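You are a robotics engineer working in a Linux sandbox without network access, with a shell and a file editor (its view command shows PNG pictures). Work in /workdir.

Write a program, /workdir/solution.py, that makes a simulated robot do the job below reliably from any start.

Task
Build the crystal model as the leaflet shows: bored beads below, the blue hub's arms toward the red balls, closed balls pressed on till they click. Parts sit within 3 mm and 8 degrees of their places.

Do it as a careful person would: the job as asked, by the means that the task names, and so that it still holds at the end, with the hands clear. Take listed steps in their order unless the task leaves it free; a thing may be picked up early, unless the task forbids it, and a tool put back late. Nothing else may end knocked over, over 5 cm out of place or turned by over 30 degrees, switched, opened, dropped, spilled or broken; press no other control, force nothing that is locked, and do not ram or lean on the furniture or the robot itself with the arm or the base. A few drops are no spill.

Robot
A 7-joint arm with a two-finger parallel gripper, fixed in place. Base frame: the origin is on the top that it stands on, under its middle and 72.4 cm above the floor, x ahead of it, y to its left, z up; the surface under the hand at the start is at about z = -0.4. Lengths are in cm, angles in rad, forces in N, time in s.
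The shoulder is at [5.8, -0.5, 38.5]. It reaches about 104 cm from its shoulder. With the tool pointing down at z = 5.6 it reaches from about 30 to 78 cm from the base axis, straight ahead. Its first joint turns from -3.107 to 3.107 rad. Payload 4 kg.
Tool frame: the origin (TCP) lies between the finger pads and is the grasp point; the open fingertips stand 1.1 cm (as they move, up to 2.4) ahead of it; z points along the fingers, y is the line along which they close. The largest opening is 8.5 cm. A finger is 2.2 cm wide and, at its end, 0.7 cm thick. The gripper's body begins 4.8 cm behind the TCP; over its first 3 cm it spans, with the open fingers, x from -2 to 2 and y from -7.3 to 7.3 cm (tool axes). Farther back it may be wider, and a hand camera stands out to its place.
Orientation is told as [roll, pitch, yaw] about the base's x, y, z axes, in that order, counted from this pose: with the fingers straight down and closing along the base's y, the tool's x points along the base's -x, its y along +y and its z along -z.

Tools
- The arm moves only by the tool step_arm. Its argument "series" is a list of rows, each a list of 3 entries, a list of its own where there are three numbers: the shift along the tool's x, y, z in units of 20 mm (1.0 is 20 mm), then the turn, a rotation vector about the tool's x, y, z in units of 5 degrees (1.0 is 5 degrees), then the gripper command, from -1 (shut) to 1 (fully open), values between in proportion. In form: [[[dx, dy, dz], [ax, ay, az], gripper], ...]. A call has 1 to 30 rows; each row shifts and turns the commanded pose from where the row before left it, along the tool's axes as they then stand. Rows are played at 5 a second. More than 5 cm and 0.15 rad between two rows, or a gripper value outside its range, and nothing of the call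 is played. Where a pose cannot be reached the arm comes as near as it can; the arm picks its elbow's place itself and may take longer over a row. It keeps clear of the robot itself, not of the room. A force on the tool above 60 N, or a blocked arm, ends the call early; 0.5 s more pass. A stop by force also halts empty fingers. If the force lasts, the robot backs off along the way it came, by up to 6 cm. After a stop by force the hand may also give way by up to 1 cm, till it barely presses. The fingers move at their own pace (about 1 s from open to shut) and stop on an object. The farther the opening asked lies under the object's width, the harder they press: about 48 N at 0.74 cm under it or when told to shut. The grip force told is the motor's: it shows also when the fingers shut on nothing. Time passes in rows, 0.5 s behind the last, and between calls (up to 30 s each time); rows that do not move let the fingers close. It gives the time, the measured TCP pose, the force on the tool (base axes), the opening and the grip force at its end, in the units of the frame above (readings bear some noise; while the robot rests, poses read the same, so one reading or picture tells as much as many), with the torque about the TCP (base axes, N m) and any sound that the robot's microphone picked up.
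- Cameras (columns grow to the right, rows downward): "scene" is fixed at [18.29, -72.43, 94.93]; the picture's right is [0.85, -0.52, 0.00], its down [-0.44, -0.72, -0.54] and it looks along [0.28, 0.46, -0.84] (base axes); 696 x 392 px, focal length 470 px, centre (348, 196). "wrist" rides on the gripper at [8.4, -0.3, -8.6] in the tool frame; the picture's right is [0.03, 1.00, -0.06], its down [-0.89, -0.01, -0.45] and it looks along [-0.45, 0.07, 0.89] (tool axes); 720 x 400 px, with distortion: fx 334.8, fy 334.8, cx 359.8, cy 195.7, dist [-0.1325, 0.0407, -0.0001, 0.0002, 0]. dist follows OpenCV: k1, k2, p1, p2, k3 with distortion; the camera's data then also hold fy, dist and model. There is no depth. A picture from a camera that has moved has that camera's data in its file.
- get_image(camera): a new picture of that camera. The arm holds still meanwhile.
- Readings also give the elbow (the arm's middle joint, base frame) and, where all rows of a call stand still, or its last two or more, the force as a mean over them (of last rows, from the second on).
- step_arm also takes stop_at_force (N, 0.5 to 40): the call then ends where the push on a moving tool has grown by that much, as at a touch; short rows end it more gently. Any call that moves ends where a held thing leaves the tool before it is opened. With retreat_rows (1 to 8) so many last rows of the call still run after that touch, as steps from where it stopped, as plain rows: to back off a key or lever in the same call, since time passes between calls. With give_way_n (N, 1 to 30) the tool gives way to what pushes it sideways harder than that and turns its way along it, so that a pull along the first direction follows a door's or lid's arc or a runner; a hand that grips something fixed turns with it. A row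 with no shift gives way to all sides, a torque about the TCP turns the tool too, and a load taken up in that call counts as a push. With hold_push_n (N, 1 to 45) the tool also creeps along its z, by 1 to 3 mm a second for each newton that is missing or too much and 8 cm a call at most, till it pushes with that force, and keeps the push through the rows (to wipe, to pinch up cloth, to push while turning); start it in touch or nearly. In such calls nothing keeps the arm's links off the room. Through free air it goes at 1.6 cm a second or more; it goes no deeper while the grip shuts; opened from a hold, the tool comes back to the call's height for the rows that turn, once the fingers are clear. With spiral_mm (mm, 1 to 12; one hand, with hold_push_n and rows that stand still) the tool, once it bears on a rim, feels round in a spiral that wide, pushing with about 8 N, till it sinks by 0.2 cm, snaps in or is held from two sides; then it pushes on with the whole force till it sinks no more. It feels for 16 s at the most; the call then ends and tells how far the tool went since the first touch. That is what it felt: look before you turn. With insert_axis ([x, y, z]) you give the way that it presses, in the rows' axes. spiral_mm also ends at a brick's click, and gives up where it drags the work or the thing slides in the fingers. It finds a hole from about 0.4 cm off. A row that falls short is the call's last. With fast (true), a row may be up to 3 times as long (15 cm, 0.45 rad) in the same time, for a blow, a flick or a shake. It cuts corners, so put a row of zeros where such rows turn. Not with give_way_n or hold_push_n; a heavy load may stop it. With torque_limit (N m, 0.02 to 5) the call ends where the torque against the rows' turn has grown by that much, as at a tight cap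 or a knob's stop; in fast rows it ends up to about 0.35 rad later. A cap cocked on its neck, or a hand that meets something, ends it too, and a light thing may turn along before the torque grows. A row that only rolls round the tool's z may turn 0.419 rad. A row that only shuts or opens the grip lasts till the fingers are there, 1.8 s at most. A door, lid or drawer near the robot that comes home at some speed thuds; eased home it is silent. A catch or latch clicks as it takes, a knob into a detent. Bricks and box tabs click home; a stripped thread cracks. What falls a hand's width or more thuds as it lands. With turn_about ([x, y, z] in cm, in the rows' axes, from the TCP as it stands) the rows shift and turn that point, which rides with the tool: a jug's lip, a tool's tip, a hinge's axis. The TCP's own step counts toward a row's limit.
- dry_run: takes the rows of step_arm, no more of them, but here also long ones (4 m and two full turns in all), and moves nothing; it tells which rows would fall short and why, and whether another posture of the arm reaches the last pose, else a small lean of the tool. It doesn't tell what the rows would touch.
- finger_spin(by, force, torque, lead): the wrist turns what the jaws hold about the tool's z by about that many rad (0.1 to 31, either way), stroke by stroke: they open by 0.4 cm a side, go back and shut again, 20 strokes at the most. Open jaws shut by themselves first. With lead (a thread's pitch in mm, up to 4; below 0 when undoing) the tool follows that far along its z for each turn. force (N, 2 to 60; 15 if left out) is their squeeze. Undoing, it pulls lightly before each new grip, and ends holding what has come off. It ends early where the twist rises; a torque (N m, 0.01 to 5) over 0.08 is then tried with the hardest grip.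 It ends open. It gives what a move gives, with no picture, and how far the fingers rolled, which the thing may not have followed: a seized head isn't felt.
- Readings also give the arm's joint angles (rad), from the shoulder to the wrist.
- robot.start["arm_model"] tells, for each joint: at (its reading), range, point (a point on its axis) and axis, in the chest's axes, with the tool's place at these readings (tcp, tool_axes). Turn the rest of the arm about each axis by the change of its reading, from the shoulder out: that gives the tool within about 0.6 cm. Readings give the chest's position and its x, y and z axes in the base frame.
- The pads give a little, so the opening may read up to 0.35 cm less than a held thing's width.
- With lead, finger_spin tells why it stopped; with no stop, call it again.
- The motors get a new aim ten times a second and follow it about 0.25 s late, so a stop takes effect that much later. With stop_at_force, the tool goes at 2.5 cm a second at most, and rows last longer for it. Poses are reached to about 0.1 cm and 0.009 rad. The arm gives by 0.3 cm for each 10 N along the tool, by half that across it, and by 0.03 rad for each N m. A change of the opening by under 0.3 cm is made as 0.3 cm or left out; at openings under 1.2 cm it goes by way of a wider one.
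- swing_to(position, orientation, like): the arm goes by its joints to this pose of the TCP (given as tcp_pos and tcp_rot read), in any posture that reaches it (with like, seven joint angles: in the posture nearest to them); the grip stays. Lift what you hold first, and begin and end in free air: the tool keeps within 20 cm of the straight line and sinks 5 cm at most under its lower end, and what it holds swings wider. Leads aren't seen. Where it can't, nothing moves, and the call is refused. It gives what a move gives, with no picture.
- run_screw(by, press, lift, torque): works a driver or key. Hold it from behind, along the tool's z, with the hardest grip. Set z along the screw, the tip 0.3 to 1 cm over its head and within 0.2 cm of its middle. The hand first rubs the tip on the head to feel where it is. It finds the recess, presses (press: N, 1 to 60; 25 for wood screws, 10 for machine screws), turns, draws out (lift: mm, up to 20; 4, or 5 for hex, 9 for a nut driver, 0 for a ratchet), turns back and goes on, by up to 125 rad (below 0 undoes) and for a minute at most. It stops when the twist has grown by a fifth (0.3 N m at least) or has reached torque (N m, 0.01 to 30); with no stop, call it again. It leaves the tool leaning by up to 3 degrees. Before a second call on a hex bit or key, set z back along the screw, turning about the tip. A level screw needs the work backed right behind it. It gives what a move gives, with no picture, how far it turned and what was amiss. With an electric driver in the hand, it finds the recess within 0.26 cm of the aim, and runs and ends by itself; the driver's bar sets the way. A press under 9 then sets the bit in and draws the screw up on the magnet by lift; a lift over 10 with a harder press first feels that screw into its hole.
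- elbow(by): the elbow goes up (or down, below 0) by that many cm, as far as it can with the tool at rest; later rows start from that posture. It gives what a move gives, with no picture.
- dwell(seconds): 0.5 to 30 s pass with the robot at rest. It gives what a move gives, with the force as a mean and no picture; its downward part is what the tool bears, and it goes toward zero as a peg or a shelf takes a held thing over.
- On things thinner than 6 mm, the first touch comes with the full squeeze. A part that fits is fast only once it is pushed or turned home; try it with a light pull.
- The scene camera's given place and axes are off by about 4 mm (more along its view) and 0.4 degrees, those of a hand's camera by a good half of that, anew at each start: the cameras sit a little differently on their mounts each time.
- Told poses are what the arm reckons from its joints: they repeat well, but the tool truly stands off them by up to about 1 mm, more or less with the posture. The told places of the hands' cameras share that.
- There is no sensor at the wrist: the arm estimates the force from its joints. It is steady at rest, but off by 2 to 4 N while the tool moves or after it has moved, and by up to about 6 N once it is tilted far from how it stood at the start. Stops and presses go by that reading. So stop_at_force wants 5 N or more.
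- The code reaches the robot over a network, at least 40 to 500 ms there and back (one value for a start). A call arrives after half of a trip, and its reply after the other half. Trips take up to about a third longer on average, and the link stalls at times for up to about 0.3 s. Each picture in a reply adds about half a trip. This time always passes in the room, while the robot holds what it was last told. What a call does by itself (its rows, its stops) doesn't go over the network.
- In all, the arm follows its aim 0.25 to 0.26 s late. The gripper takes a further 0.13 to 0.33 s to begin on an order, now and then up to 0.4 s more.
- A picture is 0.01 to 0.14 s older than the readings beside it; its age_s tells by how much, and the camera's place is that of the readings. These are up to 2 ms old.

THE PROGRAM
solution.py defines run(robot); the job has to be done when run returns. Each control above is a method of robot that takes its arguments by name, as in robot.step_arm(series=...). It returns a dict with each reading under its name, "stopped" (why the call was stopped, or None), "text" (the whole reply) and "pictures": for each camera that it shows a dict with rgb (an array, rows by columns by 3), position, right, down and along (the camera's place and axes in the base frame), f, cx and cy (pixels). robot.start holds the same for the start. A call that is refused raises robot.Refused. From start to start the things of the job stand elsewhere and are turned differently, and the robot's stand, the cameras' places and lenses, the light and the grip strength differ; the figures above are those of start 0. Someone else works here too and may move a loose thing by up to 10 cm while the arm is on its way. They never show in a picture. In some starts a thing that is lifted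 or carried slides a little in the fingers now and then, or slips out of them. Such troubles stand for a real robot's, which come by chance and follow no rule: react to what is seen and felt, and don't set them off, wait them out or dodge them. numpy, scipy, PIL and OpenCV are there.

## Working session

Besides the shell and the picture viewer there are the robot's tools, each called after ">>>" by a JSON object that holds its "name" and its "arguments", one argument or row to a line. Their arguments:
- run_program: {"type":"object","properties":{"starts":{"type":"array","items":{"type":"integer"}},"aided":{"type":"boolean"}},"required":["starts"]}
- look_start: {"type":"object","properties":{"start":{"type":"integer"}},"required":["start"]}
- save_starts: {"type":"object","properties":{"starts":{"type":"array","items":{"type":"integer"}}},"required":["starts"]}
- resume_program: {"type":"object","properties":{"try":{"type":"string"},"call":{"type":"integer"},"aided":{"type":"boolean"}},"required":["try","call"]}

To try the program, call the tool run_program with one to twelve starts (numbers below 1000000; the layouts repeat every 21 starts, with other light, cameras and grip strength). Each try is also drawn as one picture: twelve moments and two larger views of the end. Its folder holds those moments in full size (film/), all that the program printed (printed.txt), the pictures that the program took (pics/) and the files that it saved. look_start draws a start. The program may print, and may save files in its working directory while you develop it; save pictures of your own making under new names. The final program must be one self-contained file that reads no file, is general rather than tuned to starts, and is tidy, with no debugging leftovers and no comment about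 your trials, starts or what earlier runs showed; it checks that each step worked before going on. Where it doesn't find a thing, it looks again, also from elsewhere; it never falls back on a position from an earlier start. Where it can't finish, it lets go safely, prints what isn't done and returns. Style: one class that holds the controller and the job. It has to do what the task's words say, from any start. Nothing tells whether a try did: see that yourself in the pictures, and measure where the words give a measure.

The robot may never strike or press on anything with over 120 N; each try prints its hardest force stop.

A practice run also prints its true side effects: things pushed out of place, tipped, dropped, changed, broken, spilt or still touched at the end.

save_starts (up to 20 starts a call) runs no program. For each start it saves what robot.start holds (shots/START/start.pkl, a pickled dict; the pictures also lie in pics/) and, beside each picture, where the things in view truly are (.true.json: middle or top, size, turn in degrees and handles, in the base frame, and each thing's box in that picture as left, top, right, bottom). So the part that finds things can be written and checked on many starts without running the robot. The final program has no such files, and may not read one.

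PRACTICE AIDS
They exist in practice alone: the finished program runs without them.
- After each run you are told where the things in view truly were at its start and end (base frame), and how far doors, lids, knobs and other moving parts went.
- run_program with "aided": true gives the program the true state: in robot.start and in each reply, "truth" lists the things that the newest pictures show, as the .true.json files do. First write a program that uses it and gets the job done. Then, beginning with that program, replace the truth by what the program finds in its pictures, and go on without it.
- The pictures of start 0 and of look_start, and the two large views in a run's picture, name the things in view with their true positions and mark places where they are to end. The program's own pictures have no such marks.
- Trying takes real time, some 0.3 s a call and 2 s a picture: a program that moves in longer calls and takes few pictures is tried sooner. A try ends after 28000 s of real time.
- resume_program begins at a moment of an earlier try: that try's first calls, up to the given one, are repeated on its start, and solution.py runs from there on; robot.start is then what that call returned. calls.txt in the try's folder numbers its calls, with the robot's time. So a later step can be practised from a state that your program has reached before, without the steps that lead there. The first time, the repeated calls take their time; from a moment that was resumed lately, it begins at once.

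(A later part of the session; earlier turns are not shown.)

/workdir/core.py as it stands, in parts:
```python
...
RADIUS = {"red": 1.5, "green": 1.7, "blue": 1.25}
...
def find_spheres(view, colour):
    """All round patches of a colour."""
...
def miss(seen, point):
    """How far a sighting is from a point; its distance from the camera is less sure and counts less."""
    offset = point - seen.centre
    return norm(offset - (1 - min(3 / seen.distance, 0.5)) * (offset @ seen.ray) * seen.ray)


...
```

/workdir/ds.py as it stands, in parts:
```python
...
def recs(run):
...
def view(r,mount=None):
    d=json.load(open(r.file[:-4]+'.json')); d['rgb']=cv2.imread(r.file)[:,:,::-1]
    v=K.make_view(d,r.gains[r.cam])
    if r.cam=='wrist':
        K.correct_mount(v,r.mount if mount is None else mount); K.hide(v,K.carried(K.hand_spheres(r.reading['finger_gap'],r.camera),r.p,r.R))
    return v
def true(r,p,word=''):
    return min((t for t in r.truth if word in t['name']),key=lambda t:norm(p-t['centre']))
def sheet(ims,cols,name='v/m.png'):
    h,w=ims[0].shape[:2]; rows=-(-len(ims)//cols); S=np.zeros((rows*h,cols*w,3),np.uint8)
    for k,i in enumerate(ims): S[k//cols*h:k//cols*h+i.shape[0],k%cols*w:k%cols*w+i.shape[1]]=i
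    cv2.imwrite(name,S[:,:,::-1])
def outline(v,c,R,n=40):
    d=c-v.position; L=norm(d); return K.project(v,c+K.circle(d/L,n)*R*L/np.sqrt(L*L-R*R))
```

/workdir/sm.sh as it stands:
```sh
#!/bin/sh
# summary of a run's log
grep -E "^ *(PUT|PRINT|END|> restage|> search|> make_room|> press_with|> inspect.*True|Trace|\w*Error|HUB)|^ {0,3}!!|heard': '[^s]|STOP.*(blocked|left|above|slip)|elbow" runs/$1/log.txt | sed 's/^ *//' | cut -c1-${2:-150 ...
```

```bash
cd /workdir; sed -n 291,760p src/e_builder.py
```

```text
            if all(norm(spot - part.centre) > 3.5 for part in self.parts):
                self.look_at(spot, bearing(-spot), 0.3, 30)
        for turned in (0.0, 1.5):
            if count() <= known:
                any(count() > known for _ in self.sweep(self.spots, turned))
        return count() > known

    def inspect(self, part, for_hole=False):
        """Looks at a part from several sides, till it is well placed and, from low down, shows a hole."""
        side = bearing(part.centre - SHOULDER)
        around = [(turned, 1.25 if for_hole else 0.6) for turned in (0.9, -0.9, -2.4, 2.4)]
        for turned, slant in [(0.0, 0.5)] * for_hole + around:
            self.look_at(part.centre, side + turned, slant, 21)
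            if not any(other is part for other in self.parts):
                raise RuntimeError("a part is not where it was")
            if well_seen(part) and (part.hole is not None or not for_hole):
                break
        part.examined |= for_hole
        if not well_seen(part):
            self.forget(part)
            raise RuntimeError("a part does not show well enough")

    def track_base(self, views):
        """Fits the base anew, since it slides easily; if it isn't where it was, finds it again."""
        pose, share = fit_base(views, self.base, self.built)
        if share > 0.3 and norm(pose[:3] - self.base[:3]) < 1:
            self.base = np.r_[pose[:2], 0.7 * self.base[2] + 0.3 * pose[2], pose[3]]
            return
        old, self.base = self.base, None
        try:
            views = [self.look_at(old[:3], bearing(old) + side, 0.4, 44) for side in (-1.5, 0.0, 1.5)]
            pose = find_base([view for view in views if view], self.table)
            if pose is not None:
                old = np.r_[pose[:3], old[3] + wrap(pose[3] - old[3], np.pi / 2)]
        finally:
            self.base = old
        raise RuntimeError("the base has moved")

    # ------------------------------------------------------------ handling parts

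    def check_load(self):
        if self.held and self.reading["finger_gap"] < grip_width(self.held.colour) - 0.7:
            opening, self.held = grip_width(self.held.colour) + RELEASE, None
            self.grip(opening)
            raise RuntimeError("a part slipped out of the fingers")

    def measure_load(self, view):
        """Sees where the held part sits in the fingers now."""
        (position, frame), held = self.pose(), self.held
        expected = position + frame @ held.centre
        seen = sphere_near(view, held.colour, expected)
        if seen is None:
            seen = min(find_spheres(view, held.colour), key=lambda s: norm(s.centre - expected), default=None)
        if seen is None or norm(seen.centre - expected) > 3:
            return
        if held.colour == "blue":
            sleeve = frame @ held.frame[:, 2]
            slide = (meet(np.array([expected, seen.centre]), np.array([sleeve, seen.ray])) - expected) @ sleeve
            held.centre = held.centre + (abs(slide) > 0.4) * slide * held.frame[:, 2]
        else:
            held.centre = (seen.centre - position) @ frame

    def grasps(self, part, frames, then=np.eye(3)):
        """Yields grasps (position, frame), best first, that stay clear of the table when turned afterwards."""
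        target, width, off_flats = part.centre, grip_width(part.colour), np.zeros(len(frames))
        if part.colour == "blue":
            frames = frames[np.abs(frames[:, 2, 1]) < 0.01]
            off_flats = np.abs(wrap(bearing(frames[..., 1]) - SLEEVE_FLAT, np.pi / 4))
            frames, target = part.frame @ frames, target + SLEEVE_GRIP * part.frame[:, 2]
        lifts, setbacks = np.repeat(GRIP_SHIFTS, len(frames), axis=0).T
        frames, off_flats = np.tile(frames, (len(GRIP_SHIFTS), 1, 1)), np.tile(off_flats, len(GRIP_SHIFTS))
        positions = target + lifts[:, None] * UP - (GRIP_DEPTH + setbacks[:, None]) * frames[..., 2]
        costs = (angle(frames[..., 2], -UP) ** 2 + angle(frames[..., 2] @ then.T, -UP) ** 2 + off_flats
                 + 2 * (lifts + setbacks) + 1.5 * np.abs(frames[:, 2, 1]) + 0.03 * np.abs(spin_of(positions, frames)))
        costs += sum(2 * (angle(frames[..., 0], frame[:, 0]) < 0.9) for frame in part.balked)
        hand = hand_spheres(width, self.camera)
        lowest = np.min((then @ frames)[:, 2] @ hand[:, :3].T - hand[:, 3], axis=1)
        lowest += (positions - part.centre) @ then[2] + resting_height(part.colour)
        costs[~reachable(positions, frames) | (lowest < 0.03)] = np.inf

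        def room(k):
            return np.hstack([self.gaps(positions[k], frames[k], width + OPENING),
                              self.gaps(positions[k], frames[k], width, part)[:, :len(hand)]])

        for k in roomiest(costs, room, 0.2):
            _, low, back = approach(positions[k], frames[k])
            way, others = straight_path(low, back, 1.0), self.blocks(part)
            load = part_spheres(part.colour, (part.centre - positions[k]) @ frames[k], frames[k].T @ part.frame)
            at_rest = gaps_to(others, carried(load, positions[k], frames[k])).min()
            if (self.gaps(*way, width + OPENING).min() > 0.25 and reachable(*back, slack=0.1)
                    and gaps_to(others, carried(load, *way)).min() > min(at_rest, 0) - 0.1):
                yield positions[k], frames[k]

    def pick(self, part, grasps):
        """Takes the part with the first grasp that the arm can get to; tells whether there was one."""
        width, planned, blank = grip_width(part.colour), part.centre, part.hole is None
        for position, frame in islice(grasps, 8):
            poses = approach(position, frame)
            if self.travel(poses[2], poses[1::-1]):
                break
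        else:
            return False
        view = self.look()
        if part.seen_from is not view.position or norm(part.centre - planned) > 0.35:
            raise RuntimeError("a part is not where it was")
        if blank and part.hole is not None:
            raise RuntimeError("a part does not lie as it seemed to")
        (position, _), (low, _), (back, _) = approach(position + part.centre - planned, frame)
        self.grip(width + OPENING)
        if not (self.move(low, stop_at_force=9) and self.move(position, stop_at_force=9)):
            if norm(self.pose()[0] - position) > 0.3:
                part.balked.append(frame)
                self.move(back)
                raise RuntimeError("the fingers met something")
        self.grip(0.0)
        if abs(self.reading["finger_gap"] - width) > 0.5:
            self.grip(width + OPENING)
            self.move(back)
            raise RuntimeError("the fingers missed the part")
        position, frame = self.pose()
        self.forget(part)
        self.held = moved_part(part, (part.centre - position) @ frame * [1, 0, 1], frame.T @ part.frame)
        self.move(low)
        self.move(back)
        return True

    def set_downs(self, colour, centre, frame):
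        """Yields tool poses, turned only about the vertical, that set a held part on a free spot."""
        def room(spots, height):
            return gaps_to(self.blocks(), np.insert(spots + height * UP, 3, 0.0, axis=1), limit=height) / height

        spots = self.spots[room(self.spots, 5.0) > 0.99]
        frames = np.tile(turn(np.radians(np.arange(0, 360, 20))[:, None] * UP) @ frame, (len(spots), 1, 1))
        spots = np.repeat(spots, 18, axis=0)
        positions = spots + resting_height(colour) * UP - frames @ centre
        costs = (np.abs(norm((spots - SHOULDER) * LEVEL, axis=1) - 48) / 22) ** 4
        costs += 0.03 * np.abs(spin_of(positions, frames))
        costs[~reachable(positions, frames, slack=-0.1) | (costs > 1)] = np.inf
        costs -= room(spots, 16.0)
        gap = grip_width(colour) + OPENING
        for k in roomiest(costs, lambda k: self.gaps(positions[k] + 0.6 * UP, frames[k], gap), 0.5):
            _, low, back = approach(positions[k], frames[k])
            if self.gaps(*straight_path(low, back, 1.0), gap).min() > 1:
                yield positions[k], frames[k]

    def put_down(self, frame):
        """Sets the held part on a free spot, with the tool leaning as this frame does."""
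        held = self.held
        for position, frame in islice(self.set_downs(held.colour, held.centre, frame), 12):
            poses = approach(position, frame)
            if self.travel(poses[2], poses[1::-1]):
                break
        else:
            raise RuntimeError("there is no room to set the part down")
        planned = held.centre
        self.measure_load(self.look())
        (position, _), (low, _), (back, _) = approach(position + frame @ (planned - held.centre), frame)
        self.move(low)
        self.move(position - 0.3 * UP, stride=0.15, stop_at_force=5)
        position, frame = self.pose()
        self.held = None
        self.parts.append(moved_part(held, position + frame @ held.centre, frame @ held.frame))
        self.grip(grip_width(held.colour) + OPENING)
        self.move(low)
        self.move(back)
        self.look()

    def restage(self, part):
        """Moves a part to a free spot within easy reach, turned toward upright; tells whether it could."""
        if next(self.grasps(part, ALL_GRASPS), None) is None:
            return False
        needed = shortest_turn(part.frame[:, 2], UP)
        tilts = [0.0] + [tilt for tilt in STEADY_TILTS if tilt < norm(needed) - 0.3 and part.colour != "blue"]
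        for tilt in dict.fromkeys(tilts + [norm(needed)]):
            then = turn(needed - tilt * unit(needed))
            grasps = (grasp for grasp in islice(self.grasps(part, ALL_GRASPS, then), 30) if next(
                self.set_downs(part.colour, (part.centre - grasp[0]) @ grasp[1], then @ grasp[1]), None))
            if self.pick(part, grasps):
                self.held.rolled |= bool(norm(needed) > 0)
                self.put_down(then @ self.pose()[1])
                return True
        return False

    def make_room(self, part):
        """Moves away a neighbour of a part that no grasp reaches."""
        self.inspect(part)
        for other in sorted(self.parts, key=lambda p: norm(p.centre - part.centre))[1:4]:
            if norm(other.centre - part.centre) < 16:
                self.inspect(other)
                other.frame = self.stance(other, "hub" if other.colour == "blue" else "bead")
                if self.restage(other):
                    return
        raise RuntimeError(f"no grasp reaches a {part.colour} part")

    def next_part(self, colour, kind):
        """The loose part that is most likely to be of this kind."""
        def cost(part):
            if kind == "bead":
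                unfit = 8 + 90 * part.examined if part.hole is None else 4 * (angle(part.hole, UP) > 0.25)
            else:
                unfit = 4 * (part.hole is not None)
            return (unfit + 5 * part.doubts + part.failures + (len(part.sightings) < 2)
                    + norm(part.centre - self.base[:3]) / 100)

        parts = [part for part in self.parts if part.colour == colour]
        if min(map(cost, parts), default=99) > (4 if len(parts) < self.wanted(colour) else 90):
            self.search(colour)
        part = min((part for part in self.parts if part.colour == colour), key=cost, default=None)
        if part is None or cost(part) > 90:
            for part in self.parts:
                part.examined = False
            raise RuntimeError(f"no {colour} {kind} was found")
        return part

    def stance(self, part, kind):
        """The part's frame; its z has to point up for the part to go on a rod."""
        if kind == "hub":
            frame = fit_hub(part.views, part.centre)
            return fit_hub(part.views, part.centre, upright=True) if frame[2, 2] > 0.95 else frame
        if part.hole is not None:
            if kind == "bead":
                bore = part.hole * np.copysign(1, part.hole[2])
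                return turn(shortest_turn(UP, bore) * (angle(bore, UP) > 0.25))
            part.doubts = 0
            return turn(shortest_turn(UP, -part.hole))
        if part.frame[2, 2] < 0.93:
            return part.frame
        if part.doubts:
            # It didn't go on and shows no hole, so the hole is askew underneath: roll it over to see.
            return turn(1.75 * heading(bearing(part.centre - SHOULDER) + 2.4 * part.failures))
        return np.eye(3)

    def fetch(self, colour, kind, frames):
        """Ends with an upright part of this kind in the fingers, held with one of these tool frames."""
        part = None
        for _ in range(20):
            part = part or self.next_part(colour, kind)
            if not well_seen(part):
                self.inspect(part)
            unsure = kind == "bead" or kind == "ball" and (part.doubts or part.rolled)
            if unsure and part.hole is None and not part.examined:
                self.inspect(part, for_hole=True)
            if kind == "bead" and part.hole is None:
                part = None
                continue
            part.failures += 1
            part.frame = self.stance(part, kind)
            if part.frame[2, 2] > 0.999 and self.pick(part, self.grasps(part, frames)):
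                return
            if self.restage(part):
                part = None
            else:
                self.make_room(part)
        raise RuntimeError(f"no {colour} {kind} could be stood upright")

    # ------------------------------------------------------------ building

    def perches(self, place, frames, offset, openings):
        """Yields tool poses, roomiest first, with a point of the tool high over a place and then at it."""
        positions = place - frames @ offset
        top = (self.base[2] + HIGH + 3 + (resting_height(self.held.colour) if self.held else 2) - place[2]) * UP
        costs = 0.03 * np.abs(spin_of(positions, frames) - spin_of(*self.aim)) + 8 * angle(frames[..., 2], -UP)
        costs[~(reachable(positions, frames) & reachable(positions + top, frames))] = np.inf

        def room(k):
            return np.min([self.gaps(positions[k] + z * UP, frames[k], gap)
                           for z, gap in product((0, 0.5, 2, 4, 6), openings)], axis=0)

        for k in roomiest(costs, room, 0.15):
            yield (positions[k] + top, frames[k]), (positions[k], frames[k])

    def hover(self, *perch):
        """Brings the hand high over a place between the rods; gives its frame and a picture from there."""
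        for high, low in islice(self.perches(*perch), 12):
            if self.travel(high, [low]):
                view = self.look()
                self.track_base([view])
                return high[1], view
        raise RuntimeError("the hand does not fit over the rod")

    def settle(self, position, frame, offset):
        """Moves till the point at this offset from the TCP stands just where it should."""
        for _ in range(4):
            self.move(position, frame)
            actual, facing = self.pose()
            if norm((actual - position + (facing - frame) @ offset)[:2]) < 0.05:
                return

    def thread(self, kind, rod, height):
        """Slides the held part down its rod, feeling about for the hole if need be."""
        held, width = self.held, grip_width(self.held.colour)
        if kind == "bead":
            height = TIP[rod] - held.centre[2] - THROAT
        yaws = self.base[3] + np.radians(np.arange(0, 360, 90 if kind == "hub" else 3))
        frame, view = self.hover(self.place_of(rod, height), turn(yaws[:, None] * UP) @ held.frame.T,
                                 held.centre, (width, width + RELEASE))
        self.measure_load(view)
        if kind == "hub":
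            position, facing = self.pose()
            frame = turn(-np.clip(self.hub_error(view, position + facing @ held.centre), -0.1, 0.1) * UP) @ frame
        touch, ahead = TIP[rod] + resting_height(held.colour), unit(frame[:, 0] * LEVEL)
        for nudge in np.array([0 * ahead, 0 * ahead, ahead, -ahead, frame[:, 1], -frame[:, 1]]) * 0.2:
            foot = self.place_of(rod, 0) + nudge - frame @ held.centre
            self.settle(foot + (touch + 0.5) * UP, frame, held.centre)
            self.move(foot + (touch - 1.1) * UP, frame, stride=0.2, stop_at_force=6)
            felt = self.load_height()
            self.measure_load(self.picture())
            if self.clicked or max(felt, self.load_height()) < touch - 0.7:
                foot = foot * LEVEL + (self.base[2] - frame[2] @ held.centre) * UP
                any(self.move(foot + height * UP, frame, stop_at_force=7) for _ in range(1 if kind == "ball" else 3))
                return
            self.move(self.aim[0] + (touch + 1 - self.load_height()) * UP)
            self.measure_load(self.picture())
        held.doubts += 1
        raise RuntimeError(f"a {held.colour} {kind} does not go on its rod")

    def load_height(self):
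        position, frame = self.pose()
        return position[2] + frame[2] @ self.held.centre - self.base[2]

    def press(self):
        """Pushes straight down, harder and harder, till the ball clicks or the fingers slide; then eases off."""
        (start, frame), level = self.aim, self.pose()[0][2]
        for _ in range(10):
            force = np.array(self.reading["ft_force"], float)
            if self.clicked or force[2] > 51 or self.pose()[0][2] < level - 0.55:
                break
            goal = self.aim[0] + 0.02 * force * LEVEL - min(0.3, (55 - force[2]) / 35) * UP
            if not self.move(goal):
                break
            # The arm gives under the load, so its readings don't tell where it aims.
            self.aim = goal, frame
        self.move(start)

    def press_with_fingertips(self, colour, rod, height):
        """Clicks home a ball that sits loosely on its rod."""
        frames = tool_frames(YAWS[::2], LEANS, [0])
        frame, _ = self.hover(self.place_of(rod, height + RADIUS[colour] + 0.8), frames, SHUT_TIPS, (0.0,))
        self.grip(0.0)
        top = self.place_of(rod, height + RADIUS[colour]) - frame @ SHUT_TIPS
        self.settle(top + UP, frame, SHUT_TIPS)
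        self.move(top - 0.2 * UP, stride=0.2, stop_at_force=6)
        self.press()
        self.rise()
        if not self.clicked:
            raise RuntimeError(f"a {colour} ball does not click")

    def hub_error(self, view, centre):
        """By how much the hub's arms point past the red balls."""
        return wrap(bearing(fit_hub([view], centre, upright=True)[:, 0]) - self.base[3], np.pi / 2)

    def true_up_hub(self):
        """Turns the hub by its sleeve till its arms point at the side rods."""
        for _ in range(4):
            view = self.view_of_seated("blue", CENTRE, MIDDLE)
            if view is None:
                raise RuntimeError("the hub does not show in its place")
            error = self.hub_error(view, self.place_of(CENTRE, MIDDLE))
            if abs(error) < np.radians(3.5):
                return
            yaws = self.base[3] + error + SLEEVE_FLAT + np.arange(8) * np.pi / 4
            opening, offset = grip_width("blue") + OPENING, GRIP_DEPTH * UP
            frame, _ = self.hover(self.place_of(CENTRE, MIDDLE + SLEEVE_GRIP), turn(yaws[:, None] * UP) @ TOOL_DOWN,
                                  offset, (opening,))
            position = self.place_of(CENTRE, MIDDLE + SLEEVE_GRIP) - frame @ offset
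            self.grip(opening)
            self.settle(position + 4 * UP, frame, offset)
            if self.move(position, stop_at_force=7):
                self.grip(grip_width("blue") - 0.2)
                self.move(position, turn(-error * UP) @ frame)
                self.grip(opening)
            self.rise()

    def view_of_seated(self, colour, rod, height):
        """A picture that shows this part in its place, from here or from another side; or None."""
        place = self.place_of(rod, height)
        view = self.view or self.look()
        for turned in (0.4, -0.4, 2.0, -2.0, 2.75):
            if view and shows_seated(view, colour, place):
                return view
            view = self.look_at(place, self.base[3] + np.arctan2(rod[1], rod[0]) + turned, 0.7, 24)
        return view if view and shows_seated(view, colour, place) else None

    def put_on(self, colour, kind, rod, height):
        """Fetches one part and leaves it on its rod."""
        lowest = {"bead": TIP[rod] - GRIP_DEPTH - THROAT, "hub": height + SLEEVE_GRIP, "ball": height}[kind]
        leans, opening = LEANS[:3] if rod in SIDES else LEANS, grip_width(colour) + RELEASE
        fitting = [lean for lean in leans if any(self.perches(
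            self.place_of(rod, lowest), tool_frames(range(0, 360, 4), [lean], [0]), GRIP_DEPTH * UP, [opening]))]
        self.fetch(colour, kind, tool_frames(YAWS, fitting or leans, [0]))
        self.clicked = False
        self.thread(kind, rod, height)
        if kind == "ball":
            self.press()
        self.held = None
        self.grip(opening)
        self.rise()

    def recover(self):
        """After a failed step: backs out of a tight spot and sets down what is held."""
        if self.arrival and self.route(self.arrival) is None:
            self.move(*self.arrival, stop_at_force=9)
        if self.held:
            self.put_down(self.aim[1])

    def persist(self, step, *arguments):
        """Tries a step till it works, and passes its trouble on if it keeps failing."""
        for left in reversed(range(10)):
            try:
                self.recover()
                return step(*arguments)
            except (RuntimeError, self.robot.Refused):
                if not left:
                    raise

    def add(self, colour, kind, rod, height):
        """Puts a part in its place and sees that it is there; one that slipped may have landed there, too."""
        try:
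            self.put_on(colour, kind, rod, height)
        except RuntimeError:
            if self.held or norm((self.aim[0] - self.place_of(rod, 0)) * LEVEL) > 3:
                raise
        self.built.append((colour, rod, height))
        if not self.persist(self.view_of_seated, colour, rod, height):
            self.built.pop()
            raise RuntimeError(f"a {colour} {kind} did not stay in its place")

    def faults(self):
        """Looks the finished model over and lists what is amiss."""
        faults = []
        for colour, kind, rod, height in PLACES:
            view = self.view_of_seated(colour, rod, height)
            if view is None:
                faults.append(f"the {colour} {kind} on the rod at {rod} does not show in its place")
            elif kind == "hub" and abs(self.hub_error(view, self.place_of(rod, height))) > np.radians(8):
                faults.append("the hub's arms do not point at the red balls")
        return faults

    def build(self):
        try:
            self.persist(self.survey)
            for colour, kind, rod, height in PLACES:
                if (rod, height) in ((SIDES[0], MIDDLE), (CENTRE, HIGH)):
                    self.persist(self.true_up_hub)
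                self.persist(self.add, colour, kind, rod, height)
                if kind == "ball" and not self.clicked:
                    self.persist(self.press_with_fingertips, colour, rod, height)
            self.look_at(self.place_of(CENTRE, MIDDLE), bearing(-self.base[:3]), 0.5, 32)
            faults = self.persist(self.faults)
        except (RuntimeError, self.robot.Refused) as trouble:
            faults = [str(trouble)] + [f"no {colour} {kind} on the rod at {rod}"
                                       for colour, kind, rod, _ in PLACES[len(self.built):]]
        self.withdraw()
        print("Not done: " + "; ".join(faults) if faults else "The model is built.")

    def withdraw(self):
        """Sets down what is still held and leaves the hand open, high above the table."""
        with suppress(RuntimeError, self.robot.Refused):
            self.persist(self.recover)
            if self.travel((self.aim[0] * LEVEL + max(self.aim[0][2], self.table + 30) * UP, self.aim[1])):
                self.grip(FULL_GAP)


def run(robot):
    CrystalBuilder(robot).build()
```

```bash
cd /workdir; cat dev.py ds.py; sh sm.sh 024_start213 160 | head -70
```

```text
"""Development wrapper: logs every call and, when aided, compares with the truth."""
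import sys, time, traceback, pickle, builtins, os
import numpy as np
from numpy.linalg import norm
import core as K
np.set_printoptions(precision=2,suppress=True,linewidth=220)
STD=['stopped','text','clock','tcp_pos','tcp_rot','ft_force','wrist_torque','finger_gap','grasp_force','joint angles','elbow',"joints allow a turn about the tool's z of",'chest position','chest axes','truth','pictures','mean force']
def main(robot,job=None):
    LOG=open('log.txt','w'); depth=[0]; REC=open('rec.pkl','wb'); stack=[]
    def log(*a): print('  '*depth[0],*a,file=LOG,flush=True)
    class R:
        start=robot.start; Refused=robot.Refused; truth=robot.start.get('truth'); n=0
        def step_arm(s,series,**kw):
            o=robot.step_arm(series=series,**kw); s.n+=1
            log('#%d'%s.n,'t%.0f'%o['clock'],len(series),o['tcp_pos'],o['tcp_rot'],'F',o['ft_force'],'g',o['finger_gap'],o['grasp_force'],'q',np.round(o['joint angles'],1) if len(series)>4 and not kw else '',('STOP '+o['stopped'][:110]) if o['stopped'] else '',{k:v for k,v in o.items() if k not in STD} or '')
            return o
        def dry_run(s,series):
            o=robot.dry_run(series=series); s.n+=1
            if 'row' in str(o.get('would fall short')) or s.n<4: log('#%d DRY'%s.n,len(series),{k:v for k,v in o.items() if k not in STD},o['text'][:200])
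            return o
        def get_image(s,camera):
            o=robot.get_image(camera=camera); s.n+=1; s.truth=o.get('truth'); log('#%d img'%s.n,camera)
            pickle.dump(dict(n=s.n,cam=camera,reading={k:v for k,v in b.reading.items() if k not in('pictures','truth')},truth=s.truth,held=b.held and (b.held.colour,b.held.centre,b.held.frame),built=list(b.built),mount=b.mount,base=b.base,table=b.table,gains={k:np.median(v,axis=0) for k,v in b.gains.items()},camera=b.camera,stack=list(stack)),REC); REC.flush()
            return o
        def __getattr__(s,name):
            def f(**kw):
                s.n+=1; o=getattr(robot,name)(**kw); log('#%d'%s.n,name,kw,o.get('tcp_pos'),o.get('joint angles'),o.get('stopped')); return o
            return f
    r=R()
    def true(p,word=''):
        th=[t for t in r.truth or [] if word in t['name']]
        if not th: return ''
        t=min(th,key=lambda t:norm(np.array(t['centre'])-p))
        return 'TRUE %s err %s yaw %s tilt %s'%(t['name'],p-t['centre'],t['yaw'],t['tilt'])
    def show(a):
        if isinstance(a,K.Record):
            if hasattr(a,'sightings'): return '<%s %s n%d hole %s d%d f%d>'%(a.colour,a.centre,len(a.sightings),None if a.hole is None else round(np.degrees(K.angle(a.hole,K.UP))),a.doubts,a.failures)
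            return 'view'
        if isinstance(a,np.ndarray): return str(a) if a.size<8 else 'z'+str(a[:,2]) if a.shape==(3,3) else 'arr'
        if isinstance(a,tuple): return '('+','.join(show(x) for x in a)+')'
        if isinstance(a,float): return '%.2f'%a
        return str(a) if isinstance(a,(str,int,tuple,bool,np.bool_,type(None))) else type(a).__name__
    def after(s,name):
        if name=='survey':
            log('mount',s.mount.round(3).tolist(),'table %.2f'%s.table,'base',s.base,'leaflet',s.leaflet,'boards',s.boards,'spots',len(s.spots))
            for p in s.parts: log(show(p))
        if name=='track_base': log('BASE',s.base[:3],'%.2f'%np.degrees(s.base[3]),true(s.base[:3]+7.2*K.UP,'base'))
        if name in('measure_load','pick') and s.held:
            p,f=s.pose(); log('LOAD',s.held.centre,'lean %.0f'%np.degrees(K.angle(f[:,2],-K.UP)),true(p+f@s.held.centre,s.held.colour))
        if name=='hub_error': log('HUB',[(t['yaw'],t['tilt']) for t in r.truth or [] if 'hub' in t['name'] or 'base' in t['name']])
        if name=='settle' and s.held:
            p,f=s.pose(); log('AT',p+f@s.held.centre,true(p+f@s.held.centre,s.held.colour))
        if name=='put_down': log('PUT',show(s.parts[-1]),true(s.parts[-1].centre,s.parts[-1].colour))
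        if name=='add': c,rod,h=s.built[-1]; log('ADDED',s.built[-1],true(s.place_of(rod,h),c),'cpu %.0f'%time.process_time())
    class B(K.CrystalBuilder): pass
    QUIET='wanted __init__ pose rows follow move grip route place_of blocks gaps in_line_of_sight picture look loose_sightings notice has_gone sweep agreed_balls check_load grasps set_downs release_height scene_spots build travel recover arm_spheres forget load_height persist rise put_on'.split()
    def wrap(name,f):
        def g(s,*a,**kw):
            log('>',name,*[show(x) for x in a+tuple(kw.values())]); depth[0]+=1; stack.append(name)
            try: o=f(s,*a,**kw)
            except RuntimeError as e: log('!!',e); raise
            finally: depth[0]-=1; stack.pop()
            if o is not None and name!='look_at' or o is None and name=='look_at': log('<',name,show(o))
            after(s,name); return o
        return g
    for name,f in vars(K.CrystalBuilder).items():
        if callable(f) and name not in QUIET and not getattr(f,'__code__').co_flags&32: setattr(B,name,wrap(name,f))
    fb=K.fit_base
    def fit_base(*a,**kw):
        o=fb(*a,**kw); log('fit_base d',o[0][:3]-a[1][:3],'%.2f'%np.degrees(o[0][3]-a[1][3]),'share %.2f'%o[1]); return o
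    K.fit_base=fit_base
    K.print=lambda *a:(log('PRINT',*a),builtins.print(str(a[0])[:90]))
    b=B(r)
    try: job(b,log,true) if job else b.build()
    except Exception: log(traceback.format_exc()); print(traceback.format_exc()[-160:])
    log('CLOCK',b.reading['clock'])
    log('END built',len(b.built),'cpu %.0f'%time.process_time())
import core as K, numpy as np, pickle, glob, json, cv2
from numpy.linalg import norm
from scipy.spatial.transform import Rotation as Rot
np.set_printoptions(precision=2,suppress=True,linewidth=200)
def recs(run):
    f=open(run+'/rec.pkl','rb'); out=[]
    while True:
        try: out.append(K.Record(**pickle.load(f)))
        except EOFError: break
    fs=sorted(glob.glob(run+'/pics/*.png'),key=lambda p:int(p.split('/')[-1].split('_')[0]))[2:]
    for r,p in zip(out,fs):
        r.file=p; r.run=run; r.p=np.array(r.reading['tcp_pos']); r.R=Rot.from_euler('xyz',r.reading['tcp_rot']).as_matrix()@K.TOOL_DOWN
    return out[:len(fs)]
def view(r,mount=None):
    d=json.load(open(r.file[:-4]+'.json')); d['rgb']=cv2.imread(r.file)[:,:,::-1]
    v=K.make_view(d,r.gains[r.cam])
    if r.cam=='wrist':
        K.correct_mount(v,r.mount if mount is None else mount); K.hide(v,K.carried(K.hand_spheres(r.reading['finger_gap'],r.camera),r.p,r.R))
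    return v
def true(r,p,word=''):
    return min((t for t in r.truth if word in t['name']),key=lambda t:norm(p-t['centre']))
def sheet(ims,cols,name='v/m.png'):
    h,w=ims[0].shape[:2]; rows=-(-len(ims)//cols); S=np.zeros((rows*h,cols*w,3),np.uint8)
    for k,i in enumerate(ims): S[k//cols*h:k//cols*h+i.shape[0],k%cols*w:k%cols*w+i.shape[1]]=i
    cv2.imwrite(name,S[:,:,::-1])
def outline(v,c,R,n=40):
    d=c-v.position; L=norm(d); return K.project(v,c+K.circle(d/L,n)*R*L/np.sqrt(L*L-R*R))
!! a part is not where it was
#27 elbow {'by': 3.8920827778439104} [37.81, 8.25, 11.14] [0.641, 0.688, 0.319, 2.162, -0.066, 0.429, 0.379] None
> restage <green [16.47 11.1   1.42] n4 hole 4 d0 f1>
!! a part is not where it was
> restage <green [23.87 -3.99  2.54] n7 hole 7 d0 f1>
PUT <green [39.83 32.47  1.04] n1 hole 6 d0 f1> TRUE green bead err [-0.17 -0.23 -0.36] yaw 104.0 tilt 0
> restage <green [17.17 18.09  1.2 ] n2 hole 102 d0 f1>
> make_room <green [17.17 18.09  1.2 ] n2 hole 102 d0 f1>
!! a part does not show well enough
> restage <green [16.87 18.17  1.45] n2 hole 68 d0 f2>
!! a part is not where it was
> inspect <green [31.48 16.75  1.27] n10 hole None d0 f0> True
#188 elbow {'by': 4.094630087109998} [34.49, 8.2, 7.86] [-0.251, 1.044, 0.227, 2.136, -1.119, 0.998, -0.553] None
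> inspect <green [39.7  23.89  1.4 ] n2 hole None d0 f0> True
> inspect <green [31.26 16.95  1.45] n2 hole None d0 f0> True
#236 elbow {'by': 4.309532632179746} [34.4, 8.19, 8.0] [-0.255, 1.04, 0.225, 2.136, -1.11, 0.998, -0.555] None
> restage <green [17.13 18.19  1.35] n6 hole 70 d0 f3>
PUT <green [39.72 32.38  1.01] n1 hole None d0 f3> TRUE green bead err [-0.08 -0.32 -0.39] yaw -8.0 tilt 72
> inspect <green [34.   51.98  2.54] n8 hole None d0 f0> True
> restage <green [39.94 32.62  1.28] n4 hole 105 d0 f4>
PUT <green [40.03 47.47  1.19] n1 hole 2 d0 f4> TRUE green bead err [-0.07  0.17 -0.21] yaw 163.0 tilt 0
#306 elbow {'by': 4.739318319154592} [43.31, 44.59, 6.88] [0.45, 1.255, -0.175, 1.11, -0.576, 1.143, 2.257] None
!! a part is not where it was
HUB [(102.0, 0), (-77.0, 1)]
HUB [(102.0, 0), (-76.0, 0)]
> inspect <red [36.56 13.07  2.29] n4 hole None d0 f0> True
#402 elbow {'by': 4.3748532741226995} [43.58, 9.39, 10.29] [0.021, 1.121, 0.216, 1.436, -0.595, 1.433, 0.147] None
#406 elbow {'by': 2.8744996012193837} [38.82, 5.45, 10.36] [-0.112, 0.869, 0.314, 2.093, -1.04, 0.934, -1.133] None
!! a part is not where it was
> inspect <red [36.51 12.96  2.19] n2 hole None d0 f1> True
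!! a part is not where it was
> restage <red [27.98 73.54  1.1 ] n2 hole None d0 f1>
PUT <red [40.04 47.52  0.57] n1 hole None d0 f1> TRUE red ball err [ 0.04 -0.18 -0.73] yaw -57.0 tilt 0
!! a red ball does not go on its rod
PUT <red [39.82 32.48  0.75] n1 hole None d1 f1> TRUE red ball err [ 0.02 -0.22 -0.55] yaw -30.0 tilt 102
> inspect <red [36.6  13.04  2.2 ] n2 hole None d0 f0> True
!! a part is not where it was
> inspect <red [36.53 13.03  2.28] n2 hole None d0 f1> True
!! a part is not where it was
> inspect <red [36.54 13.    2.23] n2 hole None d0 f2> True
!! a part is not where it was
> search red
#658 elbow {'by': 4.2186433828783265} [19.6, 35.15, 20.96] [0.812, 0.494, -0.295, 2.002, -0.108, 0.698, 2.494] None
> inspect <red [36.33 13.2   2.34] n5 hole None d0 f0> True
#677 elbow {'by': 3.2311464707101507} [43.5, 9.39, 10.19] [0.042, 1.122, 0.255, 1.445, -0.625, 1.44, 0.175] None
#681 elbow {'by': 3.3414002381184105} [38.76, 5.61, 10.28] [-0.126, 0.866, 0.29, 2.1, -1.04, 0.913, -1.134] None
!! a part is not where it was
> search red
#690 elbow {'by': 3.5124027985622917} [32.73, 11.59, 21.16] [0.023, 0.342, -0.476, 2.269, 0.286, 0.585, 2.424] None
> inspect <red [36.34 13.21  2.37] n5 hole None d0 f0> True
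#718 elbow {'by': 5.015464216424057} [38.73, 5.59, 10.29] [-0.168, 0.862, 0.236, 2.098, -1.011, 0.883, -1.159] None
!! a part is not where it was
> search red
#727 elbow {'by': 4.210938432709824} [32.68, 11.58, 21.11] [0.075, 0.332, -0.41, 2.272, 0.244, 0.574, 2.47] None
> inspect <red [36.33 13.2   2.35] n4 hole None d0 f0> True
#749 elbow {'by': 5.409420336746102} [38.72, 5.58, 10.2] [-0.15, 0.864, 0.255, 2.098, -1.021, 0.89, -1.148] None
!! a part is not where it was
> inspect <red [36.55 12.98  2.18] n2 hole None d0 f1> True
!! a part is not where it was
> search red
#784 elbow {'by': 3.516449258273653} [32.66, 11.61, 21.15] [0.021, 0.344, -0.483, 2.269, 0.295, 0.588, 2.41] None
> inspect <red [36.35 13.22  2.36] n4 hole None d0 f0> True
#806 elbow {'by': 4.994167451363268} [38.82, 5.57, 10.26] [-0.168, 0.866, 0.236, 2.093, -1.009, 0.887, -1.161] None
!! a part is not where it was
> search red
#815 elbow {'by': 4.03552203177297} [32.68, 11.58, 21.16] [0.012, 0.344, -0.49, 2.269, 0.297, 0.588, 2.416] None
> inspect <red [36.32 13.2   2.36] n4 hole None d0 f0> True
#837 elbow {'by': 4.911101743697145} [38.83, 5.49, 10.31] [-0.136, 0.866, 0.281, 2.096, -1.033, 0.911, -1.138] None
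!! a part is not where it was
> search red
```

```bash
cd /workdir; grep -E "mount|LOAD|BASE" runs/024_start213/log.txt | sed 's/^ *//' | cut -c1-200 | head -40; cat > t16.py <<'E'
import sys
from ds import *
R=recs('runs/024_start213')
sel=[r for r in R if r.n in range(int(sys.argv[1]),int(sys.argv[2])) and r.cam=='wrist'][:6]
ims=[]
for r in sel:
    v=view(r); im=np.clip(v.rgb,0,255).astype(np.uint8).copy()
    for c in K.RADIUS:
        for s in K.find_spheres(v,c):
            cv2.polylines(im,[np.int32(outline(v,s.centre,K.RADIUS[c])*16)],True,(255,255,0),1,cv2.LINE_AA,4)
            t=true(r,s.centre,c); 
            if s.distance<30: print(r.n,c,s.centre,'rim %.2f d %.1f size %.1f'%(s.rim,s.distance,s.size),'err',s.centre-t['centre'],'miss %.2f'%K.miss(s,np.array(t['centre'])))
    cv2.putText(im,str(r.n),(5,20),0,0.6,(255,0,255),2); ims.append(im)
sheet(ims,2)
E
python t16.py 395 425
```

```text
mount [0.041, 0.039, 0.06, 0.001, 0.003, -0.002, -0.075] table -0.22 base [26.46 28.65  0.02  0.22] leaflet (array([ 8.19, 44.7 , -0.22,  1.68]), np.float64(23.97022114037499)) boards [array([28.69, 5
LOAD [0.06 0.   1.32] lean 0 TRUE red bead err [ 0.17 -0.08  6.  ] yaw -166.0 tilt 0
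BASE [26.61 28.5  -0.06] 12.71 TRUE crystal model base err [ 0.11 -0.1   0.04] yaw 102.0 tilt 0
LOAD [0.06 0.18 1.37] lean 0 TRUE red bead err [ 0.14 -0.17 -0.19] yaw -144.0 tilt 0
LOAD [0.09 0.15 1.36] lean 0 TRUE red bead err [ 0.14 -0.07 -0.15] yaw -144.0 tilt 0
LOAD [-0.05  0.    1.13] lean 8 TRUE green bead err [ 0.65 -0.14  5.88] yaw -144.0 tilt 0
BASE [26.61 28.51 -0.09] 12.48 TRUE crystal model base err [ 0.11 -0.09  0.01] yaw 102.0 tilt 0
LOAD [0.04 0.19 1.13] lean 8 TRUE green bead err [ 0.17 -0.04 -0.12] yaw -99.0 tilt 1
LOAD [-0.05  0.15  1.14] lean 8 TRUE green bead err [ 0.14 -0.06 -0.15] yaw -100.0 tilt 1
LOAD [0.   0.   1.24] lean 16 TRUE green bead err [1.33 0.4  5.67] yaw 104.0 tilt 0
LOAD [0.01 0.1  1.4 ] lean 16 TRUE green bead err [ 0.12 -0.12 -0.2 ] yaw 104.0 tilt 0
LOAD [0.04 0.   1.09] lean 0 TRUE green bead err [ 0.16 -0.16  6.05] yaw -39.0 tilt 0
BASE [26.67 28.68 -0.13] 12.71 TRUE crystal model base err [ 0.17  0.08 -0.03] yaw 102.0 tilt 0
LOAD [0.07 0.18 0.84] lean 0 TRUE green bead err [ 0.18  0.03 -0.18] yaw 59.0 tilt 0
LOAD [0.01 0.17 0.86] lean 0 TRUE green bead err [ 0.22  0.01 -0.19] yaw 59.0 tilt 0
LOAD [ 0.   -0.    1.23] lean 0 TRUE green bead err [ 0.12 -0.06  5.82] yaw 104.0 tilt 0
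BASE [26.61 28.58 -0.17] 12.66 TRUE crystal model base err [ 0.11 -0.02 -0.07] yaw 102.0 tilt 0
LOAD [-0.03  0.16  1.26] lean 0 TRUE green bead err [ 0.14 -0.04 -0.07] yaw 115.0 tilt 0
LOAD [0.07 0.14 1.17] lean 0 TRUE green bead err [ 0.17 -0.04 -0.11] yaw 115.0 tilt 0
LOAD [ 0.  -0.   1.1] lean 16 TRUE green bead err [ 1.45 -0.07  5.69] yaw -48.0 tilt 72
LOAD [0.04 0.14 1.14] lean 16 TRUE green bead err [ 0.21 -0.11 -0.14] yaw -7.0 tilt 73
LOAD [0.17 0.   1.35] lean 32 TRUE green bead err [ 1.11 -2.47  5.06] yaw -8.0 tilt 72
LOAD [0.23 0.13 1.32] lean 42 TRUE green bead err [-0.09  0.19 -0.06] yaw 162.0 tilt 3
LOAD [0.03 0.   1.33] lean 0 TRUE green bead err [ 0.14 -0.02  5.79] yaw 163.0 tilt 0
BASE [26.57 28.52 -0.17] 12.32 TRUE crystal model base err [ 0.07 -0.08 -0.07] yaw 102.0 tilt 0
LOAD [0.14 0.16 1.19] lean 0 TRUE green bead err [ 0.16 -0.14 -0.11] yaw 144.0 tilt 0
LOAD [0.12 0.15 1.2 ] lean 0 TRUE green bead err [ 0.18 -0.11 -0.13] yaw 143.0 tilt 0
LOAD [-0.01  0.    3.84] lean 0 TRUE blue hub err [ 0.2  -0.11  5.82] yaw -111.0 tilt 0
BASE [26.6  28.61 -0.2 ] 12.66 TRUE crystal model base err [ 0.1   0.01 -0.1 ] yaw 102.0 tilt 0
LOAD [-0.01  0.    3.84] lean 1 TRUE blue hub err [ 0.11  0.03 -0.16] yaw -77.0 tilt 1
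LOAD [-0.01  0.    3.84] lean 0 TRUE blue hub err [ 0.03  0.04 -0.11] yaw -76.0 tilt 0
LOAD [ 0.02 -0.    1.15] lean 0 TRUE red ball err [ 0.11 -0.08  5.77] yaw 130.0 tilt 0
BASE [26.59 28.5  -0.21] 12.49 TRUE crystal model base err [ 0.09 -0.1  -0.11] yaw 102.0 tilt 0
LOAD [0.08 0.15 1.15] lean 0 TRUE red ball err [ 0.21 -0.08 -0.18] yaw 113.0 tilt 2
LOAD [0.1  0.14 1.13] lean 0 TRUE red ball err [ 0.12 -0.09 -0.22] yaw 113.0 tilt 2
LOAD [-0.04  0.    1.19] lean 0 TRUE red ball err [-0.04  0.06  5.71] yaw 125.0 tilt 0
BASE [26.66 28.63 -0.21] 12.66 TRUE crystal model base err [ 0.16  0.03 -0.11] yaw 102.0 tilt 0
LOAD [-0.05  0.15  1.17] lean 0 TRUE red ball err [ 0.23  0.05 -0.23] yaw 77.0 tilt 0
LOAD [-0.    0.15  1.09] lean 1 TRUE red ball err [ 0.18  0.06 -0.15] yaw 77.0 tilt 0
LOAD [-0.06 -0.    1.51] lean 16 TRUE red ball err [-0.21 -1.19  5.57] yaw 4.0 tilt 0
396 red [31.56 29.63  9.1 ] rim 0.73 d 14.5 size 29.0 err [ 0.16 -0.07 -0.2 ] miss 0.26
396 red [26.62 28.46  4.1 ] rim 0.37 d 20.6 size 20.3 err [ 0.12 -0.14 -0.2 ] miss 0.27
396 red [36.5  12.91  2.22] rim 0.88 d 26.3 size 15.9 err [ 0.1  -0.19 -0.28] miss 0.26
396 green [40.03 23.61  1.27] rim 0.89 d 16.9 size 28.1 err [ 0.13 -0.09 -0.23] miss 0.22
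396 green [32.61 24.75  4.1 ] rim 0.76 d 18.0 size 26.4 err [ 0.11 -0.15 -0.2 ] miss 0.25
396 green [20.77 32.27  4.12] rim 0.38 d 24.9 size 19.0 err [ 0.17 -0.13 -0.18] miss 0.26
396 green [31.2  16.2   1.07] rim 0.78 d 26.1 size 18.1 err [-0.3  -0.6  -0.43] miss 0.17
396 green [22.75 22.57  4.12] rim 0.49 d 26.5 size 17.9 err [ 0.05 -0.13 -0.18] miss 0.21
401 red [36.28 12.99  2.29] rim 0.89 d 21.2 size 19.7 err [-0.12 -0.11 -0.21] miss 0.24
401 green [39.56 23.87  1.22] rim 0.78 d 26.1 size 18.1 err [-0.34  0.17 -0.28] miss 0.24
401 green [31.46 16.6   1.4 ] rim 0.48 d 27.1 size 17.5 err [-0.04 -0.2  -0.1 ] miss 0.23
405 red [36.16 13.24  2.35] rim 0.92 d 21.1 size 19.8 err [-0.24  0.14 -0.15] miss 0.27
405 green [31.17 17.07  1.32] rim 0.78 d 24.6 size 19.2 err [-0.33  0.27 -0.18] miss 0.31
405 green [22.53 22.55  4.32] rim 0.42 d 29.9 size 15.8 err [-0.17 -0.15  0.02] miss 0.22
405 green [32.19 24.67  4.31] rim 0.56 d 30.0 size 15.8 err [-0.31 -0.23  0.01] miss 0.32
410 red [26.56 28.71  4.07] rim 0.79 d 17.0 size 24.7 err [ 0.06  0.11 -0.23] miss 0.11
410 red [31.87 30.03  8.89] rim 0.48 d 18.5 size 22.6 err [ 0.47  0.33 -0.41] miss 0.21
410 red [36.51 13.22  2.22] rim 0.77 d 26.5 size 15.7 err [ 0.11  0.12 -0.28] miss 0.27
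410 green [22.81 22.86  4.02] rim 0.70 d 14.0 size 33.9 err [ 0.11  0.16 -0.28] miss 0.18
410 green [30.54 34.86  3.84] rim 0.33 d 22.3 size 21.3 err [ 0.24  0.26 -0.46] miss 0.20
410 green [31.45 16.97  1.32] rim 0.73 d 22.2 size 21.3 err [-0.05  0.17 -0.18] miss 0.25
410 green [32.42 24.96  4.14] rim 0.53 d 20.3 size 23.4 err [-0.08  0.06 -0.16] miss 0.18
410 green [40.81 23.86  0.76] rim 0.34 d 29.0 size 16.3 err [ 0.91  0.16 -0.74] miss 0.22
410 blue [26.59 28.77  8.99] rim 0.42 d 13.8 size 25.3 err [ 0.09  0.17 -0.21] miss 0.15
413 red [36.27 12.86  1.71] rim 0.76 d 17.9 size 23.3 err [-0.13 -0.24 -0.79] miss 0.28
413 red [26.82 28.28  4.34] rim 0.43 d 25.0 size 16.7 err [ 0.32 -0.32  0.04] miss 0.22
413 green [39.99 23.61  1.25] rim 0.77 d 18.6 size 25.6 err [ 0.09 -0.09 -0.25] miss 0.23
413 green [32.63 24.69  4.2 ] rim 0.83 d 19.7 size 24.1 err [ 0.13 -0.21 -0.1 ] miss 0.25
413 green [31.36 16.72  1.08] rim 0.78 d 20.8 size 22.8 err [-0.14 -0.08 -0.42] miss 0.18
418 red [19.14 68.02  0.83] rim 0.71 d 17.2 size 24.3 err [ 0.14  0.02 -0.47] miss 0.22
418 red [23.92 64.4   1.98] rim 0.71 d 17.7 size 23.7 err [ 0.12  0.1  -0.52] miss 0.32
418 red [28.14 73.6   0.68] rim 0.83 d 18.9 size 22.2 err [ 0.24  0.2  -0.62] miss 0.18
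418 green [34.23 52.19  2.49] rim 0.62 d 28.4 size 16.6 err [ 0.03  0.19 -0.21] miss 0.28
```

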